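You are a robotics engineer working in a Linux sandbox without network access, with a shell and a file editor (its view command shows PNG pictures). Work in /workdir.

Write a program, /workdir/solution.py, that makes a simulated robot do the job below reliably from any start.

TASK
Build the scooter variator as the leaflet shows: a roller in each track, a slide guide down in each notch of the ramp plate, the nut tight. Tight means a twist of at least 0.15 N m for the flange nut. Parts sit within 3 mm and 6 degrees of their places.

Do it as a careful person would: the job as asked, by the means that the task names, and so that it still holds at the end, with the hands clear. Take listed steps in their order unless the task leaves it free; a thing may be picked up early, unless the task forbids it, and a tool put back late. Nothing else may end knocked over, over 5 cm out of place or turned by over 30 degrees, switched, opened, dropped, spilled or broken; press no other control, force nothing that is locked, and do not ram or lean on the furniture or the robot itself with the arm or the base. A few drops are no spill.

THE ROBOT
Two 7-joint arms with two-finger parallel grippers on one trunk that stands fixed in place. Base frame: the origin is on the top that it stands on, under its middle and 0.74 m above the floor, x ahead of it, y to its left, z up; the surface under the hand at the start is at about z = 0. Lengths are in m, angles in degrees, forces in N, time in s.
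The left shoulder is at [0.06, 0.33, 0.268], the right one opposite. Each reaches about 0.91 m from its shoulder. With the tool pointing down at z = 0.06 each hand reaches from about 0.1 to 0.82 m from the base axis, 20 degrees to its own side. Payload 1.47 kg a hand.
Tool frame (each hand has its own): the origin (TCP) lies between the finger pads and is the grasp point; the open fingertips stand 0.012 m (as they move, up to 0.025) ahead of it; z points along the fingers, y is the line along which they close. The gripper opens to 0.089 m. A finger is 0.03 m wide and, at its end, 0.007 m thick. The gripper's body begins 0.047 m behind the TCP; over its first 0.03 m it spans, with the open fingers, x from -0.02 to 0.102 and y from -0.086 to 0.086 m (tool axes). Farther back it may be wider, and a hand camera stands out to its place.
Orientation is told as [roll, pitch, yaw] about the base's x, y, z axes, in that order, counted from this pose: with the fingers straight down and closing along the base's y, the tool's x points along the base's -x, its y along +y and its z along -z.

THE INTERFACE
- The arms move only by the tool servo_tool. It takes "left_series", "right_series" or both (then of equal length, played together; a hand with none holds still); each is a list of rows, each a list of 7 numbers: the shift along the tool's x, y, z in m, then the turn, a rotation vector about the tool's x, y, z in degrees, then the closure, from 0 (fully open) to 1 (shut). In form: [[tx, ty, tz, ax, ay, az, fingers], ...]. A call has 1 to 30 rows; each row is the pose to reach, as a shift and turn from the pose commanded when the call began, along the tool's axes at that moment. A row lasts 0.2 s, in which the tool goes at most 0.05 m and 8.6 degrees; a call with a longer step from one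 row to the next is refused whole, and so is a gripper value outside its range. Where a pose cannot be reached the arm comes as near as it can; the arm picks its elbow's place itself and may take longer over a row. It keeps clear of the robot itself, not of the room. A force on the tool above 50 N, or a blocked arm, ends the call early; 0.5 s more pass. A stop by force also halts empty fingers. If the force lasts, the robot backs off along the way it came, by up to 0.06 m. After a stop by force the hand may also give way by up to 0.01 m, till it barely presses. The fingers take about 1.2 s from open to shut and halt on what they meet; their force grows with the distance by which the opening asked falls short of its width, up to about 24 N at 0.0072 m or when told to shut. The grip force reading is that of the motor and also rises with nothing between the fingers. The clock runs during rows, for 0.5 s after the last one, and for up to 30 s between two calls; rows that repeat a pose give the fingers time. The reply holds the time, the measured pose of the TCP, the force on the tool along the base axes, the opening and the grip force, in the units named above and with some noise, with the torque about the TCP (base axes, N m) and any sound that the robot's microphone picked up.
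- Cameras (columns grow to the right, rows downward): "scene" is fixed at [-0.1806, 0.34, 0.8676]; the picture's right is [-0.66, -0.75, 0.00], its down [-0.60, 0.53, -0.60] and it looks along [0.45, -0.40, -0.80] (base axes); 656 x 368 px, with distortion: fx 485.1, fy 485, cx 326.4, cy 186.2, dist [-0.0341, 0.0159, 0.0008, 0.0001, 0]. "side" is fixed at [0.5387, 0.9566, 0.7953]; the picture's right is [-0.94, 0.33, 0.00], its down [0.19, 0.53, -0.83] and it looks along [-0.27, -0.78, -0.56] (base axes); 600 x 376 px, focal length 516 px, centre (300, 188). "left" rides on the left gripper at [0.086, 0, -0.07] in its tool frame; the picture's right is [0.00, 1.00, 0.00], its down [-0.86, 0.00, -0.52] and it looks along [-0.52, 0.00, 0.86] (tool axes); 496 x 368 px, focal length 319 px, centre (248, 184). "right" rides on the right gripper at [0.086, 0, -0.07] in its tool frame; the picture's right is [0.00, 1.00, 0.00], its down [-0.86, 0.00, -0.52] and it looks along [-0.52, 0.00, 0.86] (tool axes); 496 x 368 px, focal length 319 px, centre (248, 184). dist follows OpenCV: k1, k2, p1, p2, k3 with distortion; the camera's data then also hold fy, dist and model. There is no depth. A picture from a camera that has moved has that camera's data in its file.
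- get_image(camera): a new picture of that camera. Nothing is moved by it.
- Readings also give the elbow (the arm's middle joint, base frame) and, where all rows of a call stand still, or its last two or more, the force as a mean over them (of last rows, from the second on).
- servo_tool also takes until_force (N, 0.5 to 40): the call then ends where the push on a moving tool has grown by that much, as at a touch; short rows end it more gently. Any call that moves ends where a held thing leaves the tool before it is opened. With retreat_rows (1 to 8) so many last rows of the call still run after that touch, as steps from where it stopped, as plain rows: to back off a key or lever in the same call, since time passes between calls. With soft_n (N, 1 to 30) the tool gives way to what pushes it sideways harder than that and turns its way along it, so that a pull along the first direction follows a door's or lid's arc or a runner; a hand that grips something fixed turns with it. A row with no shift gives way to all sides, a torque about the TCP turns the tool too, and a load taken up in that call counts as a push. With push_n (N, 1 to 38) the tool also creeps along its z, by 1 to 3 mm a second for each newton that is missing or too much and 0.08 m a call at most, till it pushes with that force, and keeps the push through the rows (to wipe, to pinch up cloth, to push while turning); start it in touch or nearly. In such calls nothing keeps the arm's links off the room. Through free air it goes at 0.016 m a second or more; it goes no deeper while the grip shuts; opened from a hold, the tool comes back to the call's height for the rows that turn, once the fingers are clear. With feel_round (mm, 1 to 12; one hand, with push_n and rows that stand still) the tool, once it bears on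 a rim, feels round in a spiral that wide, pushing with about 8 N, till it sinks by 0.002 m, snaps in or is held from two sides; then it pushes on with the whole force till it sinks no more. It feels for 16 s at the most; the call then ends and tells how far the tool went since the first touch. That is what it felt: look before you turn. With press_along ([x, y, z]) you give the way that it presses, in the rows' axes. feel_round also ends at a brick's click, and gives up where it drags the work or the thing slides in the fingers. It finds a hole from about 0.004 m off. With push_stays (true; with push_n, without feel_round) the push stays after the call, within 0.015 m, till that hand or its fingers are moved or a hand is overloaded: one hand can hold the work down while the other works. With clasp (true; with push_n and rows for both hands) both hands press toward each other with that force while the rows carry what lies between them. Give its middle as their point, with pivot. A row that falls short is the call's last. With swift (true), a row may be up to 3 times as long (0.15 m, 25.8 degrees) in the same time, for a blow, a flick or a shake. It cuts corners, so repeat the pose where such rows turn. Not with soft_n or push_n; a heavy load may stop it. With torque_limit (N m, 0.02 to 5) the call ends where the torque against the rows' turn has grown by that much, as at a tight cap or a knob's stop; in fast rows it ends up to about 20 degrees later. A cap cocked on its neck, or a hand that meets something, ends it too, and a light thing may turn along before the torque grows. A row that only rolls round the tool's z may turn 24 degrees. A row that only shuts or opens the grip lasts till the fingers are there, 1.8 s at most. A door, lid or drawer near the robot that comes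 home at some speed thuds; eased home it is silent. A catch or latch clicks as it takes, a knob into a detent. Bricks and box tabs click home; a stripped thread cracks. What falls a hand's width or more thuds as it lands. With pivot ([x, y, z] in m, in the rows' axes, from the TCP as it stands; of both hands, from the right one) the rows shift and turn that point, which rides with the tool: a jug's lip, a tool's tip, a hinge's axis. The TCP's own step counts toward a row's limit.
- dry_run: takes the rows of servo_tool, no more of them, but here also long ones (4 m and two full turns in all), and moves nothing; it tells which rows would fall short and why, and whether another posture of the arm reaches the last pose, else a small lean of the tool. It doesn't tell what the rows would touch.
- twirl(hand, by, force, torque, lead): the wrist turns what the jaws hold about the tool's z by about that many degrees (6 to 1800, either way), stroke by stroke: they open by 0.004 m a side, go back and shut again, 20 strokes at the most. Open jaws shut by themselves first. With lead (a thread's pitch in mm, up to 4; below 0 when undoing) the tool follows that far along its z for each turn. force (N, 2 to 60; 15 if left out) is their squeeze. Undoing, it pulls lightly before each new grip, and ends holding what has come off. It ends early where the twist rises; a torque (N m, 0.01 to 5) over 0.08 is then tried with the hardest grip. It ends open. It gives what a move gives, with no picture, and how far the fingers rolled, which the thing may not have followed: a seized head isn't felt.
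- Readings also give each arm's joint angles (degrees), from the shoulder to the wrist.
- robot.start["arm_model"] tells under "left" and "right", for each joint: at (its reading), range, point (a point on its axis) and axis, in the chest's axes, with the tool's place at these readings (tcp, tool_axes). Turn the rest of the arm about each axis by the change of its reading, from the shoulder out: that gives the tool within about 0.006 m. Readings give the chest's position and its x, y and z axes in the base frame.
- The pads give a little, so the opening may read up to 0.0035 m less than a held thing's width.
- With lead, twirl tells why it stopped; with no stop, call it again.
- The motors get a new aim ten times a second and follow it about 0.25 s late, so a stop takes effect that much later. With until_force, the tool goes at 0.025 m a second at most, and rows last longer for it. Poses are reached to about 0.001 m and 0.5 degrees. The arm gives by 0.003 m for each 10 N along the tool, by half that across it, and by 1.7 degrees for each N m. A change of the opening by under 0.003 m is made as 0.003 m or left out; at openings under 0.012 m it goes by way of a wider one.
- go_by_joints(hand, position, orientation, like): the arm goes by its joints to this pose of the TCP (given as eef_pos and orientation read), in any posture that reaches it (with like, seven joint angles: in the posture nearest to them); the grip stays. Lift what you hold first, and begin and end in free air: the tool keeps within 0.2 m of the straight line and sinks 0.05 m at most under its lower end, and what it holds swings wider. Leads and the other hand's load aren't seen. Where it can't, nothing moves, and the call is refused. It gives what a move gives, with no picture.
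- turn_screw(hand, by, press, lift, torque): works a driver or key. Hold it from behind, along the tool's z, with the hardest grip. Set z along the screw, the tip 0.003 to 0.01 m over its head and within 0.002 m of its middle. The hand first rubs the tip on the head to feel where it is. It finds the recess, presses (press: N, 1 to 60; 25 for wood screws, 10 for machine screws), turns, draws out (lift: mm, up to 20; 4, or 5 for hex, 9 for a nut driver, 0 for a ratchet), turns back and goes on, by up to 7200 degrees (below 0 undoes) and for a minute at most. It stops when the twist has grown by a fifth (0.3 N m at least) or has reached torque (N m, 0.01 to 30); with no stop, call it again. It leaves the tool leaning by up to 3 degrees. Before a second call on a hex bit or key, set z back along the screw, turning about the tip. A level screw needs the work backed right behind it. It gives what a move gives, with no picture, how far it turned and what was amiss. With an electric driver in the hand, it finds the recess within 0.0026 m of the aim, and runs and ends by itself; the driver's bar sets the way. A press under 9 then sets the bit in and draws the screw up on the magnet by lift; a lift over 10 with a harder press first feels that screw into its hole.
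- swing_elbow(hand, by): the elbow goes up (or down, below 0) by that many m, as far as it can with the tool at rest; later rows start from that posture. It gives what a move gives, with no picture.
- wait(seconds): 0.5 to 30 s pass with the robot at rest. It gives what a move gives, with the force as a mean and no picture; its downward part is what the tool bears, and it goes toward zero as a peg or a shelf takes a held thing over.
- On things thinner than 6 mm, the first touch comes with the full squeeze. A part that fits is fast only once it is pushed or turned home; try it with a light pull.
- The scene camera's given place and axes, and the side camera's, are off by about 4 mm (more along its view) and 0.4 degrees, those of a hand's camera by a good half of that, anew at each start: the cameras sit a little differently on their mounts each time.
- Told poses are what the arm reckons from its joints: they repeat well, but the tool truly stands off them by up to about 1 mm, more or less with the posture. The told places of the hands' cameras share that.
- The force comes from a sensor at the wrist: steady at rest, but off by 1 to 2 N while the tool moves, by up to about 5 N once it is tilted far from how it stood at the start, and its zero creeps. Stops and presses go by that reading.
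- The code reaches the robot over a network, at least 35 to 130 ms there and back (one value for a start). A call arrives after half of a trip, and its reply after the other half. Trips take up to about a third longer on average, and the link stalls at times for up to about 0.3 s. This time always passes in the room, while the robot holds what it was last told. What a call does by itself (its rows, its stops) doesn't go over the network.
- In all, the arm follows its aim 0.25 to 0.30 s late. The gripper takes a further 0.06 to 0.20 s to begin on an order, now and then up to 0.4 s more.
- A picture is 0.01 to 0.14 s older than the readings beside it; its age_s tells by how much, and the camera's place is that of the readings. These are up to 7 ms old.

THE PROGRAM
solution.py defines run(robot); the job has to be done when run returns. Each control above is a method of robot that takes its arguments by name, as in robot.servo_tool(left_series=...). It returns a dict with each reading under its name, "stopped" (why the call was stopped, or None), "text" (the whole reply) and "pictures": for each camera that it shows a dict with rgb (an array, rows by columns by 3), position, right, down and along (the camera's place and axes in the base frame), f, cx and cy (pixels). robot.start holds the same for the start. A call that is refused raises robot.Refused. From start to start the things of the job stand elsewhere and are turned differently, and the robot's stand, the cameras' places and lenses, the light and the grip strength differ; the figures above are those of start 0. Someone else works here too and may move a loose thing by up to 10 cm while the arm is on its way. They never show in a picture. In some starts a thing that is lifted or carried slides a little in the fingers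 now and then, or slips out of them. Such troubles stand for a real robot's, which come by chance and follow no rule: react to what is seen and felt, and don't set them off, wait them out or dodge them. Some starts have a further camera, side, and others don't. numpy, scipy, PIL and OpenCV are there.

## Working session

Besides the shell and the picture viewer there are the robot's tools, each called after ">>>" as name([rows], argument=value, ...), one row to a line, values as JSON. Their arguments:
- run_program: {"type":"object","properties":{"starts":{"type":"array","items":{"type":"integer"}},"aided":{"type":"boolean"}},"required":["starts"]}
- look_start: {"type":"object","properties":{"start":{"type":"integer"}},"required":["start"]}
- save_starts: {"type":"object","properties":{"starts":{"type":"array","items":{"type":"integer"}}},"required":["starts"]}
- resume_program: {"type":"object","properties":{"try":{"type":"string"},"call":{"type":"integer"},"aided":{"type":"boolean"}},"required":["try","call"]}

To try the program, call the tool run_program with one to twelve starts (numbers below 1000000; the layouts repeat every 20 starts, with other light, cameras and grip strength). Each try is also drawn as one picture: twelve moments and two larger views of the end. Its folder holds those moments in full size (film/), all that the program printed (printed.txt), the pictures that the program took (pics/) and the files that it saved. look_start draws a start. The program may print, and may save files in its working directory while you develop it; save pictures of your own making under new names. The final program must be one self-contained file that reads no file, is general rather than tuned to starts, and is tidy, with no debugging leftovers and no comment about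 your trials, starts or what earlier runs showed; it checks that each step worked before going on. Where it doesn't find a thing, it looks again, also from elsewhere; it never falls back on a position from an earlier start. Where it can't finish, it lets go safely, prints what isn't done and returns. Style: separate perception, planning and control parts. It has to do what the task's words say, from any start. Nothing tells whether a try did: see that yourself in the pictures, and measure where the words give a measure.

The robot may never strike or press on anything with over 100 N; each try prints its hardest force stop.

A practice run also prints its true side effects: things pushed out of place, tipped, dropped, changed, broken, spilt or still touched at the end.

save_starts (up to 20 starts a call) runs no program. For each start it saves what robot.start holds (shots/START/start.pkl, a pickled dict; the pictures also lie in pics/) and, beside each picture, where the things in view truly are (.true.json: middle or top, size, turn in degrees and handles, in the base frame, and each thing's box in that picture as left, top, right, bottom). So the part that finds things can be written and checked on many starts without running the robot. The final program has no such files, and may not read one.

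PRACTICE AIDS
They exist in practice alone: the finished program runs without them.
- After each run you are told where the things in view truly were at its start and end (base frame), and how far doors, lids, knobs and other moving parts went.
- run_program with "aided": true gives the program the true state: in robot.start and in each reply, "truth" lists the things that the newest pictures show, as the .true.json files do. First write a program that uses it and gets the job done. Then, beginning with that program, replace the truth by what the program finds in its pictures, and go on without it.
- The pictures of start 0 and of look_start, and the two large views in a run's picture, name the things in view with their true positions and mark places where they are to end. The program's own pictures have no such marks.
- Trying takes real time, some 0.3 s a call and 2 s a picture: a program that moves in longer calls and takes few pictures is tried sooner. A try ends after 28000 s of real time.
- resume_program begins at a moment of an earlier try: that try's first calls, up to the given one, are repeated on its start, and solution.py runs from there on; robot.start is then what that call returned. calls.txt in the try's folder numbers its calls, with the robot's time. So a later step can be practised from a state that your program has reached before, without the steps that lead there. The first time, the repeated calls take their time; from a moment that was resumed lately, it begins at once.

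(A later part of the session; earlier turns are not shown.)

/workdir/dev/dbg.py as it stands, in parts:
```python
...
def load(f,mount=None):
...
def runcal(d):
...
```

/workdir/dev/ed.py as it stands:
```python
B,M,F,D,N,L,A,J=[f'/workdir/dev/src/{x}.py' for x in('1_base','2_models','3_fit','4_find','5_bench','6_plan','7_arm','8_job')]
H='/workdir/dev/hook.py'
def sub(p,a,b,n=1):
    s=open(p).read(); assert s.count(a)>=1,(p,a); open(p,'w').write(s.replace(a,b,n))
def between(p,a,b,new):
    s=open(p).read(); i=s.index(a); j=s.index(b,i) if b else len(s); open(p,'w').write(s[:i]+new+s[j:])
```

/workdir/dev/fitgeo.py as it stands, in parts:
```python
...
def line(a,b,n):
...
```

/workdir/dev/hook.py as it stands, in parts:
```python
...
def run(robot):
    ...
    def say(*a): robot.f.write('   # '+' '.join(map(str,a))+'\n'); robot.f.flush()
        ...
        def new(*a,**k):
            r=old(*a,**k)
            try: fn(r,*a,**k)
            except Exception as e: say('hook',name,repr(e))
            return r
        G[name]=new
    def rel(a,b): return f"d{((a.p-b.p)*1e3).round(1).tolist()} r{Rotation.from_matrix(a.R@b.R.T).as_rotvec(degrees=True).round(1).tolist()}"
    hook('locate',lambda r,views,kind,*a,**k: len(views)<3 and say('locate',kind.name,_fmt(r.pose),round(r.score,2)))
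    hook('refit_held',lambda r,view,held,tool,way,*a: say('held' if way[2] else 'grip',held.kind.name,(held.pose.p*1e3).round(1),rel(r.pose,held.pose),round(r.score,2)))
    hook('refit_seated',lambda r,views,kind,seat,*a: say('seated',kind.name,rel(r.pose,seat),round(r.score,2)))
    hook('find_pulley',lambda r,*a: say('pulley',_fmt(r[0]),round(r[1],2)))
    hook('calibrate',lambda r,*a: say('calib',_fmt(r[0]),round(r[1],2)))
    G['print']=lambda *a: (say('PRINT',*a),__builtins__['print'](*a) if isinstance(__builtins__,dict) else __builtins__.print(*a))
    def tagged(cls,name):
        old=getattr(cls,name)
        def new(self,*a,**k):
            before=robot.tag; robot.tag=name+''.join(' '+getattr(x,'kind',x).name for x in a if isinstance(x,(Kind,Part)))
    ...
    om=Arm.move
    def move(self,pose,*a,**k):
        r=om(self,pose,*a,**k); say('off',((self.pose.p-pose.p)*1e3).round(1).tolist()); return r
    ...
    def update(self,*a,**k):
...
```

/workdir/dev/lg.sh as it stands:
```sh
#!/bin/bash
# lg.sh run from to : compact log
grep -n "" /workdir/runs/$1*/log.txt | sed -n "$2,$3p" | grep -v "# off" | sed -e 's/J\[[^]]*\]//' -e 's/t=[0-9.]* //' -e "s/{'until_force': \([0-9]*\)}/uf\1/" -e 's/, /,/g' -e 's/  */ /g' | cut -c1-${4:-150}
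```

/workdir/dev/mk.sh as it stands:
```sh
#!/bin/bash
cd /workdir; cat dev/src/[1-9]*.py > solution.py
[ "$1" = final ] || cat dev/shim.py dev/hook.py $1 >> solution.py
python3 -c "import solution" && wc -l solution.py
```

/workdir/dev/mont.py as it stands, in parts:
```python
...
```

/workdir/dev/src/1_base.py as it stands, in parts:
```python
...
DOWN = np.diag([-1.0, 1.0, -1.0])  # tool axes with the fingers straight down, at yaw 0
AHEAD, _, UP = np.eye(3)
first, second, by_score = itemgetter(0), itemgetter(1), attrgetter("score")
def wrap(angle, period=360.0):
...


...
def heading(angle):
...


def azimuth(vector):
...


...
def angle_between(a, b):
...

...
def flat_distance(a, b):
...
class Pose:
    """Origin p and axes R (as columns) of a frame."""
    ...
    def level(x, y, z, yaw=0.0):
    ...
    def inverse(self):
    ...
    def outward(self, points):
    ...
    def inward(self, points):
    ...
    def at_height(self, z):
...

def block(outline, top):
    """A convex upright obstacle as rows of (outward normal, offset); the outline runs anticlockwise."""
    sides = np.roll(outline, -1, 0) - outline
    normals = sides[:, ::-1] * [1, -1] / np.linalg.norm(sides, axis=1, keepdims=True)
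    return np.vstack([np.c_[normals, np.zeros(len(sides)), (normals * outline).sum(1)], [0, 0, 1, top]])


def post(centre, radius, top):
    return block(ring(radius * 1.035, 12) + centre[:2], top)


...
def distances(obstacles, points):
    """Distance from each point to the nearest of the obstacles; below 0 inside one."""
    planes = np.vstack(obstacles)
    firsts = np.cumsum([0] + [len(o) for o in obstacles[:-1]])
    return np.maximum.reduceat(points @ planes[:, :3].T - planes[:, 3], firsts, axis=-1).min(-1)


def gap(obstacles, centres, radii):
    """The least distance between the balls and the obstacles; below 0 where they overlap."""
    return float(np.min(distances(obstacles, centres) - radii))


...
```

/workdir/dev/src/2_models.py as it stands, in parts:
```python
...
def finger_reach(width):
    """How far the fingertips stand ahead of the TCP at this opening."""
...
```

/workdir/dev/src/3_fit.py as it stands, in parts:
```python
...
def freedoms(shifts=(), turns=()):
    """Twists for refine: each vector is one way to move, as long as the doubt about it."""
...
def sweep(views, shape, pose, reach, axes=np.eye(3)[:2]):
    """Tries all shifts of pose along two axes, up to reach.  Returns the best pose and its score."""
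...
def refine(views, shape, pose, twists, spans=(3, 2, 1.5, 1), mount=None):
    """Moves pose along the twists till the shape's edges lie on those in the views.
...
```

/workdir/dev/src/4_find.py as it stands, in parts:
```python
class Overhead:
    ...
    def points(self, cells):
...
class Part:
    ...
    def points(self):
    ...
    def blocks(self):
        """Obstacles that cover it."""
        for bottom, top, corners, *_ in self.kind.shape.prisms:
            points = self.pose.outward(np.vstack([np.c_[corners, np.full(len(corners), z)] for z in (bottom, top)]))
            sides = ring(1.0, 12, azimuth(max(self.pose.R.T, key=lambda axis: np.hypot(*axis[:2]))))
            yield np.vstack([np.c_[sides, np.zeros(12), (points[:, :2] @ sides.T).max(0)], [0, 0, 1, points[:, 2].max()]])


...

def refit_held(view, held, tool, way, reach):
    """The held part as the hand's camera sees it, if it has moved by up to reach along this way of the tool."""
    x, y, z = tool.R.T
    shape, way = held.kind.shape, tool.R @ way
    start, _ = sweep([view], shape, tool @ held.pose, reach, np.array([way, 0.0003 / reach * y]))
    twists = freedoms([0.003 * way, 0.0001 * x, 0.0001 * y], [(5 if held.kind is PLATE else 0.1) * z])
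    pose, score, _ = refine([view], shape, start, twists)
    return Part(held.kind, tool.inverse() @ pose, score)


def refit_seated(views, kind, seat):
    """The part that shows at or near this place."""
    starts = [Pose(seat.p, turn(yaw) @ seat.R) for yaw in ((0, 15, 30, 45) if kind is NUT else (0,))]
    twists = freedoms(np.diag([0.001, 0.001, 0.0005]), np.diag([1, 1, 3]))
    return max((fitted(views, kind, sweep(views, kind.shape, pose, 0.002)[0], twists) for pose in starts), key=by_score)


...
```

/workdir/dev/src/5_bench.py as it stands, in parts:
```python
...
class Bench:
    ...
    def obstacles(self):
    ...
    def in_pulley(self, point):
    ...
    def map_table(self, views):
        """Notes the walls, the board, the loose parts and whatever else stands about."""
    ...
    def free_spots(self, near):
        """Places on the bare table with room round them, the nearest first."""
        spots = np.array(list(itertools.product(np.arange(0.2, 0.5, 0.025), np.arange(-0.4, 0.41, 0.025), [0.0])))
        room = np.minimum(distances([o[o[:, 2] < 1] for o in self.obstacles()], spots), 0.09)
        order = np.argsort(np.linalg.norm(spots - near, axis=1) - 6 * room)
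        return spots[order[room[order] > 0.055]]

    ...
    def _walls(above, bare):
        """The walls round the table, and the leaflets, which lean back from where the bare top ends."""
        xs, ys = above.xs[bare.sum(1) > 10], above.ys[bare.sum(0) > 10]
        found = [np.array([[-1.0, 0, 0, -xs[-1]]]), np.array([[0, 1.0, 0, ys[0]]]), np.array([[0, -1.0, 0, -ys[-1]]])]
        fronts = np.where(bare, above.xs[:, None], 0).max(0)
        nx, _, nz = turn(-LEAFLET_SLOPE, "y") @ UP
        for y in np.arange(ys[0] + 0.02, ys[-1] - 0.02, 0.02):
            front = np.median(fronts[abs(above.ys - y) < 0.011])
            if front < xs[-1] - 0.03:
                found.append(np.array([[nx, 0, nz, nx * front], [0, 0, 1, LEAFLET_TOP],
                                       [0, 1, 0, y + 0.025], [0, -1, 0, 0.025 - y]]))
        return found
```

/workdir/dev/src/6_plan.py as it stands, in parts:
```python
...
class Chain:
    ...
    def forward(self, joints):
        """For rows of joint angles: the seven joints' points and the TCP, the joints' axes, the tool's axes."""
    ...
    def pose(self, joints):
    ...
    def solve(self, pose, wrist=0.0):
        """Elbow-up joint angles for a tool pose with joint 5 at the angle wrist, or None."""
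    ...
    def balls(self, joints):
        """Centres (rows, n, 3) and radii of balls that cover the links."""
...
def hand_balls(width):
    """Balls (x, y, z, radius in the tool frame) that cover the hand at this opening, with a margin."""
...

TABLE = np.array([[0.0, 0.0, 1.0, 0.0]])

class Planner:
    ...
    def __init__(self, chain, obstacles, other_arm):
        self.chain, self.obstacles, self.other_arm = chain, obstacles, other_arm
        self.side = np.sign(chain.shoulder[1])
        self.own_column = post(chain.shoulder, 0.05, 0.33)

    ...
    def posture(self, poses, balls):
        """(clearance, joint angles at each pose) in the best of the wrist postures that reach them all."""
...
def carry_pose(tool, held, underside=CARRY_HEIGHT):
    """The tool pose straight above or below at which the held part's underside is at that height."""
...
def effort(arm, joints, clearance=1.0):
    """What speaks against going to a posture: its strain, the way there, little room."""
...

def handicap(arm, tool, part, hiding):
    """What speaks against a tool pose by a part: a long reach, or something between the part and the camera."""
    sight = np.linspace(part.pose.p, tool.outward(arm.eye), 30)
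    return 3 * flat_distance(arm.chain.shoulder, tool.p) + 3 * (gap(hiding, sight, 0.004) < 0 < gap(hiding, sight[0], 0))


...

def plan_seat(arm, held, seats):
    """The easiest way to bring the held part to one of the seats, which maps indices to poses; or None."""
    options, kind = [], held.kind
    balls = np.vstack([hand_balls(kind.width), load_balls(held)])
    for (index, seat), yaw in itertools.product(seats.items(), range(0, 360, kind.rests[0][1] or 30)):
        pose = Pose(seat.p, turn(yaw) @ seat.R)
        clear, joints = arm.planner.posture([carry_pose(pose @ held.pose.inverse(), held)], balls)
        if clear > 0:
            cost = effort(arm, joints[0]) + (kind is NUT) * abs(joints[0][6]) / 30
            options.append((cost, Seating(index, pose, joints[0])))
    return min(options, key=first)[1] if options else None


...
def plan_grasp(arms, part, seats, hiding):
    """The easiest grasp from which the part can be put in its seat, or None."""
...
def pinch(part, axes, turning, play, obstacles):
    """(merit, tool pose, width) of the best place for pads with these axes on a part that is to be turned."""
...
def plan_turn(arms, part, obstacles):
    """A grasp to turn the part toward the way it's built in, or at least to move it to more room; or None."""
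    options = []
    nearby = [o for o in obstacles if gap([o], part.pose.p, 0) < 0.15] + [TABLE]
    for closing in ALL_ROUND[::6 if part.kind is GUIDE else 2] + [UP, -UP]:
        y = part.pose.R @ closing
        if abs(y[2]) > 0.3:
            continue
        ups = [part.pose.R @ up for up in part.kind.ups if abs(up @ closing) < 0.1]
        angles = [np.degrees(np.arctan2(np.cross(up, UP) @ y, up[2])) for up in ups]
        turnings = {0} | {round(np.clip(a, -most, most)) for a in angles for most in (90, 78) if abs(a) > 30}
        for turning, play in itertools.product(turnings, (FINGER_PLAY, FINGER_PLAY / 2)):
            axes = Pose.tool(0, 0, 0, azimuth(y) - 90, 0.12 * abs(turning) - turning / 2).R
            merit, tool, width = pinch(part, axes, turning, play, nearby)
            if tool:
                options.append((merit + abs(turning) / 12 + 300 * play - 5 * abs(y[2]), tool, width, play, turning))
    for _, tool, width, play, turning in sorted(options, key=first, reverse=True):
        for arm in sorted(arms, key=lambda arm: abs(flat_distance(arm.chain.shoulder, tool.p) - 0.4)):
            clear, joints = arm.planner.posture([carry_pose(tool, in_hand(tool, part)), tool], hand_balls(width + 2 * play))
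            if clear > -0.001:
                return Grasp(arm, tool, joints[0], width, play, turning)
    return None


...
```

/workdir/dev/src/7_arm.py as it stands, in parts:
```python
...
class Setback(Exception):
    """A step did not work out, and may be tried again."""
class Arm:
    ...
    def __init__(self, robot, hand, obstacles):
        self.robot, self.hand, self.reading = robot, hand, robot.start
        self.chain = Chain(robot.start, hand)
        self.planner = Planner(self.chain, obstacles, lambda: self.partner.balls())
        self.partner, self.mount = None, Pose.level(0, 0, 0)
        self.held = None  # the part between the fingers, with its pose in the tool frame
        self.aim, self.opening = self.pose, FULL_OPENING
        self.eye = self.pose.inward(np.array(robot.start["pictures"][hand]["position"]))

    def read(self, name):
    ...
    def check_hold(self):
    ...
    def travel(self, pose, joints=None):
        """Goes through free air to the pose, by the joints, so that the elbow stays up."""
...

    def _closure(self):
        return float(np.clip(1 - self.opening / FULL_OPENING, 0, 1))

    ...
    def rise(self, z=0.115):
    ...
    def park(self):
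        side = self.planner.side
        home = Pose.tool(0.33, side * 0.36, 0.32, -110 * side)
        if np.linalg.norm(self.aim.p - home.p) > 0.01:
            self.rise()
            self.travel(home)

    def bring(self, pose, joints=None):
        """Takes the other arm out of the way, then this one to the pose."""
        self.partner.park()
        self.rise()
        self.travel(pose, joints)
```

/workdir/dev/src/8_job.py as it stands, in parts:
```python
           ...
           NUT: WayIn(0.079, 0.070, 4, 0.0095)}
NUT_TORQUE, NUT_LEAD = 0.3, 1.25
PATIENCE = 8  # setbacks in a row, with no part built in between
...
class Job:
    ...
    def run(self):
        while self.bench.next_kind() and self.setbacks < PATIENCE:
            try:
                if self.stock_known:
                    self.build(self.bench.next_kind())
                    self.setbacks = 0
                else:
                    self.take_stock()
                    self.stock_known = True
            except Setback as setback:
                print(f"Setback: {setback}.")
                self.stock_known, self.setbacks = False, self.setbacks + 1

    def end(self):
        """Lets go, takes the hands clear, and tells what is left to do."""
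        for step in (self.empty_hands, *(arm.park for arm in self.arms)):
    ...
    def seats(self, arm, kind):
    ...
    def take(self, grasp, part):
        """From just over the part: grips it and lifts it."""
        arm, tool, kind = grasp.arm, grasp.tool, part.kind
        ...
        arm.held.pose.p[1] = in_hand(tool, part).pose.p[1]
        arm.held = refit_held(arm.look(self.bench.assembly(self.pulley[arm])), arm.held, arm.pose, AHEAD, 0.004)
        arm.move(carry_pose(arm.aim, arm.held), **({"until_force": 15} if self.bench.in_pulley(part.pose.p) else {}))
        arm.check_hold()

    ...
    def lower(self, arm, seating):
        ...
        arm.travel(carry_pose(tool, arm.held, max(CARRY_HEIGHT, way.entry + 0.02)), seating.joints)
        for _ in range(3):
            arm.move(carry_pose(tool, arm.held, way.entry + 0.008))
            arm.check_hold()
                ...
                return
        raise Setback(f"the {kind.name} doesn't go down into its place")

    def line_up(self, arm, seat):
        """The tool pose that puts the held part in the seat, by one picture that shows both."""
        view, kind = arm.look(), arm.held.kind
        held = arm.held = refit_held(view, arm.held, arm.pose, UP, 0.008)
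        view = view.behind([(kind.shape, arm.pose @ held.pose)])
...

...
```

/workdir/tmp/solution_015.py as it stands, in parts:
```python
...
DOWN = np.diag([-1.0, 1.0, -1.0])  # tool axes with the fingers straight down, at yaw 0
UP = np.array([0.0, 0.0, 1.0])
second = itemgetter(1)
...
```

```bash
cd /workdir && ls shots | head -3 && cat >> dev/dbg.py <<'EOF'
import re,types
def offjob(d,line=None,tags=('look_over','survey')):
    """A Job for planning offline, with the bench of the run's last survey before this log line."""
    n=int(d.split('start')[-1]); st=pickle.load(open(f'/workdir/shots/{n%20}/start.pkl','rb'))
    job=Job(types.SimpleNamespace(start=st)); P,Mt=runcal(d); L=open(d+'/log.txt').read().splitlines()[:line]
    pics=[int(m[1]) for l in L if (m:=re.match(r'\d+ picture (\d+) \w+ (look_over|survey)',l))]; last=[pics.pop()]
    while pics and last[-1]-pics[-1]==1: last.append(pics.pop())
    job.bench.pulley=P['left']
    for a in job.arms:
        job.pulley[a]=P[a.hand]; a.mount=Mt[a.hand]; s=a.planner.side; a.aim=Pose.tool(0.33,s*0.36,0.32,-110*s)
        a.reading=dict(st); a.reading.update({a.hand+'_joint angles':a.chain.solve(a.aim),a.hand+'_eef_pos':a.aim.p,a.hand+'_orientation':[0,0,-110*s],a.hand+'_gripper_width':0.03})
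    job.views=[load(d+f'/v{i:03d}.pkl',Mt) for i in last]
    return job
def why(arm,joints,balls):
    pts,_,R=arm.chain.forward(joints); links,lr=arm.chain.balls(joints); hand=pts[:,7:]+balls[:,:3]@R.transpose(0,2,1); obs=arm.planner.obstacles()+[TABLE,arm.planner.own_column]; out=[]
    for name,c,r in (('link',links[:,1:],lr[1:]),('hand',hand,balls[:,3])):
        g=np.array([(distances([o],c)-r).min(0) for o in (obs[:-1] if name=='link' else obs)]); i,j=np.unravel_index(g.argmin(),g.shape); out.append(f'{name}{j} ob{i}/{len(obs)} {g.min()*1e3:.0f}')
    return out
EOF
cat > tmp/t.py <<'EOF'
exec(open('dev/dbg.py').read())
job=offjob('runs/018_start7',548); b=job.bench
for k in KINDS[:4]:
    for i,s in enumerate(k.seats): b.built[k,i]=s
b.map_table(job.views); part=b.loose[0]; print(part.pose.p,part.lean,len(b.fixed)); kind=NUT
for arm in job.arms:
    for closing in kind.closings:
        y,z=part.pose.R@closing,-UP
        tool=Pose.tool(*part.pose.p[:2],0.006+kind.grip+finger_reach(kind.width),azimuth(y)-90); balls=hand_balls(0.025)
        q=arm.chain.solve(tool)
        print(arm.hand,round(tool.yaw),None if q is None else (q.round(),why(arm,q,balls)))
EOF
python3 tmp/t.py; dev/lg.sh 018_start5 176 187 | grep -e "#"; dev/lg.sh 018_start4 455 468 130; grep -n "" runs/018_start4/log.txt | sed -n '460,467p' | grep -o -e "J\[.*\]" -e "'like.*'ori" | sed 's/\.[0-9]*//g';  dev/lg.sh 018_start4 510 522
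```

```text
0
1
10
[ 0.1335 -0.0316  0.0071] 4.833370727208186 70
left -73 None
left -14 (array([  79.,    5.,   -0.,  150.,    0.,   25., -115.]), ['link5 ob2/123 3', 'hand44 ob1/123 -52'])
left 47 (array([ 79.,   5.,  -0., 150.,   0.,  25., -55.]), ['link5 ob2/123 3', 'hand21 ob1/123 -8'])
left -253 (array([ 79.,   5.,  -0., 150.,   0.,  25.,   5.]), ['link5 ob2/123 3', 'hand21 ob1/123 -15'])
left -194 (array([ 79.,   5.,  -0., 150.,   0.,  25.,  65.]), ['link5 ob2/123 3', 'hand46 ob1/123 -6'])
left -133 (array([ 79.,   5.,  -0., 150.,   0.,  25., 125.]), ['link5 ob2/123 3', 'hand43 ob1/123 -8'])
right -73 (array([ 76.,  -4.,   0., 162.,   0.,  22., -30.]), ['link5 ob2/123 0', 'hand43 ob1/123 -15'])
right -14 (array([ 76.,  -4.,   0., 162.,   0.,  22., -90.]), ['link5 ob2/123 0', 'hand44 ob1/123 -52'])
right 47 (array([  76.,   -4.,    0.,  162.,    0.,   22., -150.]), ['link5 ob2/123 0', 'hand21 ob1/123 -8'])
right -253 (array([ 76.,  -4.,   0., 162.,   0.,  22., 150.]), ['link5 ob2/123 0', 'hand21 ob1/123 -15'])
right -194 (array([ 76.,  -4.,   0., 162.,   0.,  22.,  90.]), ['link5 ob2/123 0', 'hand46 ob1/123 -6'])
right -133 (array([ 76.,  -4.,   0., 162.,   0.,  22.,  30.]), ['link5 ob2/123 0', 'hand43 ob1/123 -8'])
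186: # locate roller [230.7,296.7,9.6] [90.0,0.0,-9.9] 0.61
187: # PRINT Setback: no hand gets near the roller.
455:298 go_by r [0.3989,-0.2131,0.1713] [-39.5,-12.5,100.4] F[-0.2,0.0,0.3] w=0.0212 
456:299 go_by r [0.351,-0.263,0.1397] [-29.1,-10.7,84.0] F[-0.4,0.0,0.0] w=0.0212 
457:300 go_by r [0.2777,-0.2877,0.1171] [-15.9,-6.3,69.9] F[-0.5,0.3,-0.1] w=0.0212 
458:301 go_by r [0.1926,-0.2829,0.1154] [-0.1,0.0,60.2] F[-0.4,0.1,-0.2] w=0.0212 
459:302 servo r [0.1924,-0.2828,0.1149] [0.0,0.0,60.2] F[-0.4,0.1,0.1] w=0.04 
460:303 picture 89 right examine ramp plate
461: # locate ramp plate [192.9,-283.3,7.0] [0.0,0.0,42.8] 0.74
462:304 go_by_joints REFUSED it found no way there; nothing moved {'hand': 'right','position': [0.19290761703526205,-0.28326470365
463:305 go_by r [0.1927,-0.2829,0.1158] [0.0,0.0,89.0] F[-0.5,0.4,0.0] w=0.04 
464:306 go_by_joints REFUSED it found no way there; nothing moved {'hand': 'right','position': [0.19290761703526205,-0.28326470365
465:307 go_by r [0.1927,-0.2829,0.1158] [0.0,0.0,103.3] F[-0.4,0.4,0.0] w=0.04 
466:308 go_by_joints REFUSED it found no way there; nothing moved {'hand': 'right','position': [0.19290761703526205,-0.28326470365
467:309 go_by_joints REFUSED it found no way there; nothing moved {'hand': 'right','position': [0.19277777418603115,-0.28302717718
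468: # PRINT Setback: the right arm cannot go on: it found no way there; nothing moved.
'like': [52, -28, -22, 161, 165, -45, -74], 'ori
J[54, -29, -24, 162, 165, -46, -45]
'like': [52, -28, -22, 161, 165, -45, -74], 'ori
J[55, -29, -24, 162, 164, -46, -59]
'like': [52, -28, -22, 161, 165, -45, -74], 'ori
'like': [53, -28, -23, 161, 164, -45, -66], 'ori
510: # locate ramp plate [193.0,-283.7,7.0] [0.0,0.0,42.8] 0.69
511:349 go_by r [0.1927,-0.284,0.1171] [-0.2,0.0,87.9] F[-0.4,0.4,-0.2] w=0.04 
512:350 servo r [0.1926,-0.2838,0.0589] [-0.1,0.0,87.9] F[-0.4,0.2,0.0] w=0.04 uf8 
514:351 picture 101 right examine ramp plate
515: # locate ramp plate [192.9,-283.6,7.3] [-0.2,0.4,42.6] 0.7
516:352 servo r [0.1928,-0.2836,0.0474] [-0.1,0.0,87.9] F[-0.4,0.1,-0.1] w=0.04 
518:353 servo r [0.1928,-0.2837,0.0475] [-0.1,0.0,87.9] F[-0.4,0.2,-0.1] w=0.04 uf6 
520:354 servo r [0.1928,-0.2837,0.0474] [-0.1,0.0,87.7] F[-0.5,0.2,0.0] w=0.0 
521:355 servo r [0.1928,-0.2837,0.0474] [-0.1,0.0,87.7] F[-0.4,0.2,0.0] w=0.04 
522: # PRINT Setback: the fingers missed the ramp plate.
```

```bash
cd /workdir && dev/lg.sh 018_start9 184 192 110; cat > tmp/t.py <<'EOF'
exec(open('dev/dbg.py').read())
for i in range(39,72):
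    D=pickle.load(open(f'runs/018_start9/v{i:03d}.pkl','rb')); r=[(t['centre'],t['yaw']) for t in D['truth'] if t['name']=='roller weight' and t['centre'][2]<0.012]
    if r: print(i,D['tag'][:9],D['reading']['t'],r,end='; ')
job=offjob('runs/018_start4',460); arm=job.arms[1]; print()
for name,z,yaw,w in (('ok',0.1158,103.3,.04),('refused',0.1158,110.5,.04),('limit',0.0475,87.9,.04)):
    tool=Pose.tool(0.1928,-0.2835,z,yaw); q=arm.chain.solve(tool,165); balls=hand_balls(w); c=tool.outward(balls[:,:3]); links,lr=arm.chain.balls(q)
    d=np.linalg.norm(c[:,None]-links[0,:4],axis=-1)-balls[:,3:]-lr[:4]
    print(name,q.round(),why(arm,q,balls),'own links',(d.min(0)*1e3).round(),'wrist-column',((np.hypot(*(links[0,4:,:2]-arm.chain.shoulder[:2]).T)-lr[4:])*1e3).round())
EOF
python3 tmp/t.py; grep -n "w=0.02[67]" runs/018_start4/log.txt | sed -n '/^5[2-9][0-9]:/p' | head -1
```

```text
184:121 servo r [0.3556,-0.1407,0.1228] [0.0,0.0,-89.7] F[0.3,0.2,-0.7] w=0.0147 
186:122 go_by r [0.3983,-0.2755,0.1226] [0.2,0.2,-179.9] F[0.3,-0.2,-0.7] w=0.0147 
187:123 servo r [0.3979,-0.2754,0.0564] [-0.1,0.2,-179.7] F[0.1,0.1,-0.4] w=0.0147 
189:124 servo r [0.3978,-0.2754,0.0367] [-0.1,0.2,-179.7] F[0.3,-0.1,0.1] w=0.0147 uf4 
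191:125 servo r [0.3978,-0.2754,0.0366] [-0.1,0.2,-179.7] F[0.0,0.1,-0.1] w=0.0253 
192:126 servo r [0.3982,-0.2753,0.1357] [-0.1,0.2,-179.7] F[-0.1,0.2,-0.3] w=0.0253 
39 look_over 189.2 [([0.4, -0.275, 0.01], 0.0)]; 40 look_over 191.2 [([0.4, -0.275, 0.01], 0.0)]; 41 look_over 196.1 [([0.4, -0.275, 0.01], 0.0)]; 42 look_over 200.0 [([0.4, -0.275, 0.01], 0.0)]; 43 look_over 202.1 [([0.4, -0.275, 0.01], 0.0)]; 44 look_over 207.0 [([0.4, -0.275, 0.01], 0.0)]; 45 look_into 209.3 [([0.4, -0.275, 0.01], 0.0)]; 46 look_into 212.1 [([0.4, -0.275, 0.01], 0.0)]; 47 look_into 214.8 [([0.4, -0.275, 0.01], 0.0)]; 48 look_into 217.6 [([0.4, -0.275, 0.01], 0.0)]; 49 examine r 227.2 [([0.4, -0.275, 0.01], 0.0)]; 50 examine r 234.5 [([0.444, -0.179, 0.01], -99.0)]; 51 look_over 242.0 [([0.444, -0.179, 0.01], -99.0)]; 52 look_over 244.1 [([0.444, -0.179, 0.01], -99.0)]; 53 look_over 249.0 [([0.444, -0.179, 0.01], -99.0)]; 54 look_over 252.2 [([0.444, -0.179, 0.01], -99.0)]; 55 look_over 254.6 [([0.444, -0.179, 0.01], -99.0)]; 56 look_over 260.3 [([0.444, -0.179, 0.01], -99.0)]; 57 look_over 262.7 [([0.444, -0.179, 0.01], -99.0)]; 58 look_over 269.4 [([0.444, -0.179, 0.01], -99.0)]; 59 look_over 271.4 [([0.444, -0.179, 0.01], -99.0)]; 60 look_over 276.3 [([0.444, -0.179, 0.01], -99.0)]; 61 look_over 279.5 [([0.444, -0.179, 0.01], -99.0)]; 62 look_over 282.0 [([0.444, -0.179, 0.01], -99.0)]; 63 look_over 287.7 [([0.444, -0.179, 0.01], -99.0)]; 64 look_over 289.3 [([0.444, -0.179, 0.01], -99.0)]; 65 look_into 295.2 [([0.444, -0.179, 0.01], -99.0)]; 66 look_into 298.0 [([0.444, -0.179, 0.01], -99.0)]; 67 look_into 300.8 [([0.444, -0.179, 0.01], -99.0)]; 68 look_into 303.6 [([0.444, -0.179, 0.01], -99.0)]; 69 examine r 323.5 [([0.444, -0.179, 0.01], -99.0)]; 70 examine r 329.5 [([0.444, -0.179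, 0.01], -99.0)]; 71 take roll 333.9 [([0.445, -0.179, 0.01], -100.0)]; 
ok [ 53. -28. -23. 162. 165. -46. -60.] ['link5 ob2/32 133', 'hand20 ob31/32 6'] own links [-44.  55. 139. 200.] wrist-column [-47.   9. 112.  86.  91.]
refused [ 53. -28. -23. 162. 165. -46. -68.] ['link5 ob2/32 133', 'hand20 ob31/32 7'] own links [-45.  55. 139. 200.] wrist-column [-47.   9. 112.  86.  91.]
limit [ 57. -14. -30. 165. 165. -28. -47.] ['link5 ob1/32 103', 'hand20 ob31/32 10'] own links [-13.  85. 174. 236.] wrist-column [-28.  35. 113.  86.  91.]
595:420 t=661.4 servo r [0.1931, -0.2828, 0.0299] [0.2, 0.1, 57.8] F[-0.4, 0.5, 0.0] w=0.0268 J[-18, -8, 32, 165, -168, -22, -55]   
```

```bash
cd /workdir && python3 - <<'EOF'
exec(open('dev/ed.py').read())
between(B,"def block(","def post(",'''def bounded(planes, top=2.0):
    """A convex obstacle as rows of (outward normal, offset); the last row is its top."""
    return np.vstack([planes, [0, 0, 1, top]])


def block(outline, top):
    """An upright obstacle; the outline runs anticlockwise."""
    sides = np.roll(outline, -1, 0) - outline
    normals = sides[:, ::-1] * [1, -1] / np.linalg.norm(sides, axis=1, keepdims=True)
    return bounded(np.c_[normals, np.zeros(len(sides)), (normals * outline).sum(1)], top)


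''')
between(B,"    planes = np.vstack(obstacles)","def gap(",'''    planes = np.vstack([obstacle[:-1] for obstacle in obstacles])
    firsts = np.cumsum([0] + [len(obstacle) - 1 for obstacle in obstacles[:-1]])
    beside = np.maximum.reduceat(points @ planes[:, :3].T - planes[:, 3], firsts, axis=-1)
    above = points[..., 2:] - [obstacle[-1, 3] for obstacle in obstacles]
    return np.where((beside > 0) & (above > 0), np.hypot(beside, above), np.maximum(beside, above)).min(-1)


''')
sub(D,"yield np.vstack([np.c_[sides, np.zeros(12), (points[:, :2] @ sides.T).max(0)], [0, 0, 1, points[:, 2].max()]])","yield bounded(np.c_[sides, np.zeros(12), (points[:, :2] @ sides.T).max(0)], points[:, 2].max())")
sub(N,"distances([o[o[:, 2] < 1] for o in self.obstacles()], spots)","distances(self.obstacles(), spots)")
sub(N,"found = [np.array([[-1.0, 0, 0, -xs[-1]]]), np.array([[0, 1.0, 0, ys[0]]]), np.array([[0, -1.0, 0, -ys[-1]]])]","found = [bounded([-1, 0, 0, -xs[-1]]), bounded([0, 1, 0, ys[0]]), bounded([0, -1, 0, -ys[-1]])]")
sub(N,'''found.append(np.array([[nx, 0, nz, nx * front], [0, 0, 1, LEAFLET_TOP],
                                       [0, 1, 0, y + 0.025], [0, -1, 0, 0.025 - y]]))''','''found.append(bounded([[nx, 0, nz, nx * front], [0, 0, 1, LEAFLET_TOP],
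                                      [0, 1, 0, y + 0.025], [0, -1, 0, 0.025 - y]]))''')
sub(L,"TABLE = np.array([[0.0, 0.0, 1.0, 0.0]])","TABLE = bounded([0, 0, 1, 0])")
sub(L,"post(chain.shoulder, 0.05, 0.33)","post(chain.shoulder, 0.058, 0.33)")
between(L,"def handicap","def plan_seat",'''def alike(a, b):
    return flat_distance(a.p, b.p) < 0.03 and abs(wrap(a.yaw - b.yaw)) < 25


def handicap(arm, tool, part, hiding):
    """What speaks against a tool pose by a part: a long reach, a hidden part, a setback there."""
    sight = np.linspace(part.pose.p, tool.outward(arm.eye), 30)
    hidden = gap(hiding, sight, 0.004) < 0 < gap(hiding, sight[0], 0)
    return 3 * (flat_distance(arm.chain.shoulder, tool.p) + hidden + sum(alike(tool, pose) for pose in arm.shunned))


def plan_look(arms, part, hiding, yaws):
    """(arm, tool pose, joint angles) to look at the part from above, if possible from none of these yaws; or None."""
    options, z = [], max(part.points[:, 2].max() + 0.07, 0.115)
    for back, pitch in ((0.0, 0), (0.04, 0), (0.04, -25), (0.09, -25)):
        for arm, yaw in itertools.product(arms, range(0, 360, 30)):
            tool = Pose.tool(*(part.pose.p - back * heading(yaw))[:2], z + back / 2, yaw, pitch)
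            clear, joints = arm.planner.posture([tool], hand_balls(0.04))
            if clear > 0.002:
                repeats = sum(abs(wrap(yaw - other)) < 50 for other in yaws)
                cost = effort(arm, joints[0], clear) + handicap(arm, tool, part, hiding) + 2 * repeats + 30 * back
                options.append((cost, arm, tool, joints[0]))
        if options and min(options, key=first)[0] < 4:
            break
    return min(options, key=first)[1:] if options else None


''')
sub(L,'''        turnings = {0} | {round(np.clip(a, -most, most)) for a in angles for most in (90, 78) if abs(a) > 30}
        for turning, play in itertools.product(turnings, (FINGER_PLAY, FINGER_PLAY / 2)):
            axes = Pose.tool(0, 0, 0, azimuth(y) - 90, 0.12 * abs(turning) - turning / 2).R
            merit, tool, width = pinch(part, axes, turning, play, nearby)
            if tool:
                options.append((merit + abs(turning) / 12 + 300 * play - 5 * abs(y[2]), tool, width, play, turning))
''','''        turnings = {round(np.clip(a, -most, most)) for a in angles for most in (90, 78) if abs(a) > 30}
        ways = [(0.12 * abs(turning) - turning / 2, turning) for turning in turnings]
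        ways += [(pitch, 0) for pitch in (0, 20, -20, 40)]
        for (pitch, turning), play in itertools.product(ways, (FINGER_PLAY, FINGER_PLAY / 2)):
            merit, tool, width = pinch(part, Pose.tool(0, 0, 0, azimuth(y) - 90, pitch).R, turning, play, nearby)
            if tool:
                merit += abs(turning) / 12 + 300 * play - 5 * abs(y[2]) - abs(pitch) / 40
                merit -= 3 * sum(alike(tool, pose) for arm in arms for pose in arm.shunned)
                options.append((merit, tool, width, play, turning))
''')
between(D,"def refit_held","def refit_seated",'''def refit_held(view, held, tool, lifted):
    """The held part as the hand's camera sees it.

    While it stands, only its place between the pads is in doubt; once lifted, how far it has slid down.
    """
    (x, y, z), shape = tool.R.T, held.kind.shape
    way, reach = (UP, 0.008) if lifted else (x, 0.004)
    aside, twists = 0.0003 / reach * y, freedoms([0.003 * way, 0.0001 * x, 0.00005 * y], [0.1 * z])
    if held.kind is PLATE:  # large enough to show all of its pose
        aside = 0.5 * x if lifted else aside
        twists = freedoms([0.003 * way, 0.002 * x, 0.0001 * y], [5 * z, 2 * y * lifted])
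    pose, score, _ = refine([view], shape, sweep([view], shape, tool @ held.pose, reach, np.array([way, aside]))[0], twists)
    return Part(held.kind, tool.inverse() @ pose, score)


''')
sub(B,"AHEAD, _, UP = np.eye(3)","UP = np.array([0.0, 0.0, 1.0])")
sub(J,"arm.pose, AHEAD, 0.004)","arm.pose, lifted=False)")
sub(J,"arm.pose, UP, 0.008)","arm.pose, lifted=True)")
sub(H,"lambda r,view,held,tool,way,*a: say('held' if way[2] else 'grip',","lambda r,view,held,tool,lifted: say('held' if lifted else 'grip',")
between(A,"    def move(","    def _closure",'''    def move(self, pose, step=0.03, until_force=None):
        """Goes straight to the pose, by so much a row.  Returns why it didn't get there, or None."""
        shift = self.aim.inward(pose.p)
        twist = Rotation.from_matrix(self.aim.R.T @ pose.R).as_rotvec(degrees=True)
        count = int(np.clip(np.ceil(max(np.linalg.norm(shift) / step, np.linalg.norm(twist) / 8)), 1, 29))
        rows = [[*(shift * i / count).tolist(), *(twist * i / count).tolist(), self._closure()]
                for i in (*range(1, count + 1), count)]
        guard = {"until_force": until_force} if until_force else {}
        self.reading = self.robot.servo_tool(**{f"{self.hand}_series": rows}, **guard)
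        stop = self.reading["stopped"]
        if stop:
            done = np.clip(self.aim.inward(self.pose.p) @ shift / max(shift @ shift, 1e-12), 0, 1)
            pose = self.aim @ Pose(shift * done, Rotation.from_rotvec(twist * done, degrees=True).as_matrix())
        astray = np.linalg.norm(pose.p - self.pose.p) > 0.005
        self.aim = self.pose if astray else pose
        return stop or ("the arm falls short" if astray else None)

    def true_up(self, pose):
        """Makes up for what the hand lags sideways behind this pose."""
        for _ in range(2):
            lag = (pose.p - self.pose.p) * [1, 1, 0]
            if np.linalg.norm(lag) > 0.0003:
                self.move(Pose(self.aim.p + lag, self.aim.R))

''')
sub(A,'''        self.aim, self.opening = self.pose, FULL_OPENING
''','''        self.aim, self.opening = self.pose, FULL_OPENING
        self.errand, self.shunned = self.pose, []  # where it was last sent, and where that led to a setback
''')
sub(A,'''        self.partner.park()
''','''        self.errand = pose
        self.partner.park()
''')
sub(A,'''            self.rise()
            self.travel(home)''','''            self.errand = home
            self.rise()
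            self.travel(home)''')
sub(J,'''                    self.setbacks = 0
''','''                    self.setbacks = 0
                    for arm in self.arms:
                        arm.shunned.clear()
''')
sub(J,'''self.setbacks + 1
''','''self.setbacks + 1
                for arm in self.arms:
                    arm.shunned.append(arm.errand)
''')
sub(J,'''**({"until_force": 15} if self.bench.in_pulley(part.pose.p) else {}))''','''until_force=15 if self.bench.in_pulley(part.pose.p) else None)''')
between(J,"        for _ in range(3):\n            arm.move(carry_pose(tool, arm.held, way.entry","        raise Setback(f\"the {kind.name} doesn't go down",'''        for aside in FEELING_ABOUT:
            arm.move(carry_pose(tool, arm.held, way.entry + 0.008))
            arm.check_hold()
            tool = self.line_up(arm, seating.pose) @ Pose.level(*aside, 0)
            arm.move(carry_pose(tool, arm.held, way.entry), until_force=8)
            arm.true_up(tool)
            stop = arm.move(arm.aim.at_height(way.lowest + finger_reach(kind.width)), 0.002, way.force)
            arm.check_hold()
            if not stop or (arm.pose @ arm.held.pose).p[2] < seating.pose.p[2] + way.slack:
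                return
''')
sub(J,"NUT_TORQUE,","FEELING_ABOUT = 0.0012 * np.array([(0, 0), (0, 1), (0, -1), (1, 0), (-1, 0)])  # in the tool's x and y\nNUT_TORQUE,")
EOF
dev/mk.sh && cat > tmp/t.py <<'EOF'
exec(open('dev/dbg.py').read())
job=offjob('runs/018_start7',548); b=job.bench
for k in KINDS[:4]:
    for i,s in enumerate(k.seats): b.built[k,i]=s
b.map_table(job.views); part=b.loose.pop(0); hiding=[post(b.pulley.p,0.056,0.06)]
def show(g): return g and (g.arm.hand,Rotation.from_matrix(g.tool.R@DOWN).as_euler('xyz',degrees=True).round(),g.joints.round(),g.play,g.turning)
for x,y in ((0.135,-0.033),(0.11,-0.02),(0.09,0.06),(0.231,0.297),(0.17,0.30),(0.15,-0.36),(0.53,-0.06),(0.55,-0.06)):
    part=Part(NUT,Pose.level(x,y,0.006,-34)); t0=time.time()
    g=plan_grasp(job.arms,part,{a:job.seats(a,NUT) for a in job.arms},hiding); t1=time.time()
    lk=plan_look(job.arms,part,hiding,[]); t2=time.time()
    if lk:
        st=pickle.load(open('shots/7/start.pkl','rb')); c=lk[1].outward(lk[0].eye); ax=lk[1].R@np.array([-0.52,0,0.86]); off=angle_between(part.pose.p-c,ax)
    print((x,y),show(g),'| look',lk and (lk[0].hand,lk[1].p.round(2),round(off)),'| turn',None if g else show(plan_turn(job.arms,part,b.obstacles())),np.round([t1-t0,t2-t1,time.time()-t2],1))
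EOF
python3 tmp/t.py
```

```text
1654 solution.py
(0.135, -0.033) ('right', array([  0.,   0., 176.]), array([ 76., -22.,  -0., 159.,   0.,  43.,  80.]), 0.006, 0.0) | look ('left', array([ 0.14, -0.03,  0.12]), 5) | turn None [0.2 0.1 0. ]
(0.11, -0.02) None | look ('right', array([ 0.13, -0.05,  0.14]), 1) | turn None [0.2 0.3 0.2]
(0.09, 0.06) None | look ('left', array([0.09, 0.06, 0.12]), 5) | turn None [0.2 0.1 0.2]
(0.231, 0.297) ('left', array([ 0.,  0., 56.]), array([ -28.,  -21.,   30.,  156., -165.,  -44.,   45.]), 0.006, 0.0) | look ('left', array([0.23, 0.3 , 0.12]), 5) | turn None [0.3 0.2 0. ]
(0.17, 0.3) None | look ('left', array([0.19, 0.33, 0.14]), 13) | turn None [0.4 0.7 0.2]
(0.15, -0.36) None | look ('right', array([ 0.15, -0.4 ,  0.14]), 13) | turn None [0.4 0.9 0.2]
(0.53, -0.06) None | look ('right', array([ 0.53, -0.06,  0.12]), 5) | turn None [0.2 0.2 0.9]
(0.55, -0.06) None | look ('right', array([ 0.55, -0.06,  0.12]), 5) | turn None [0.2 0.1 0.7]
```

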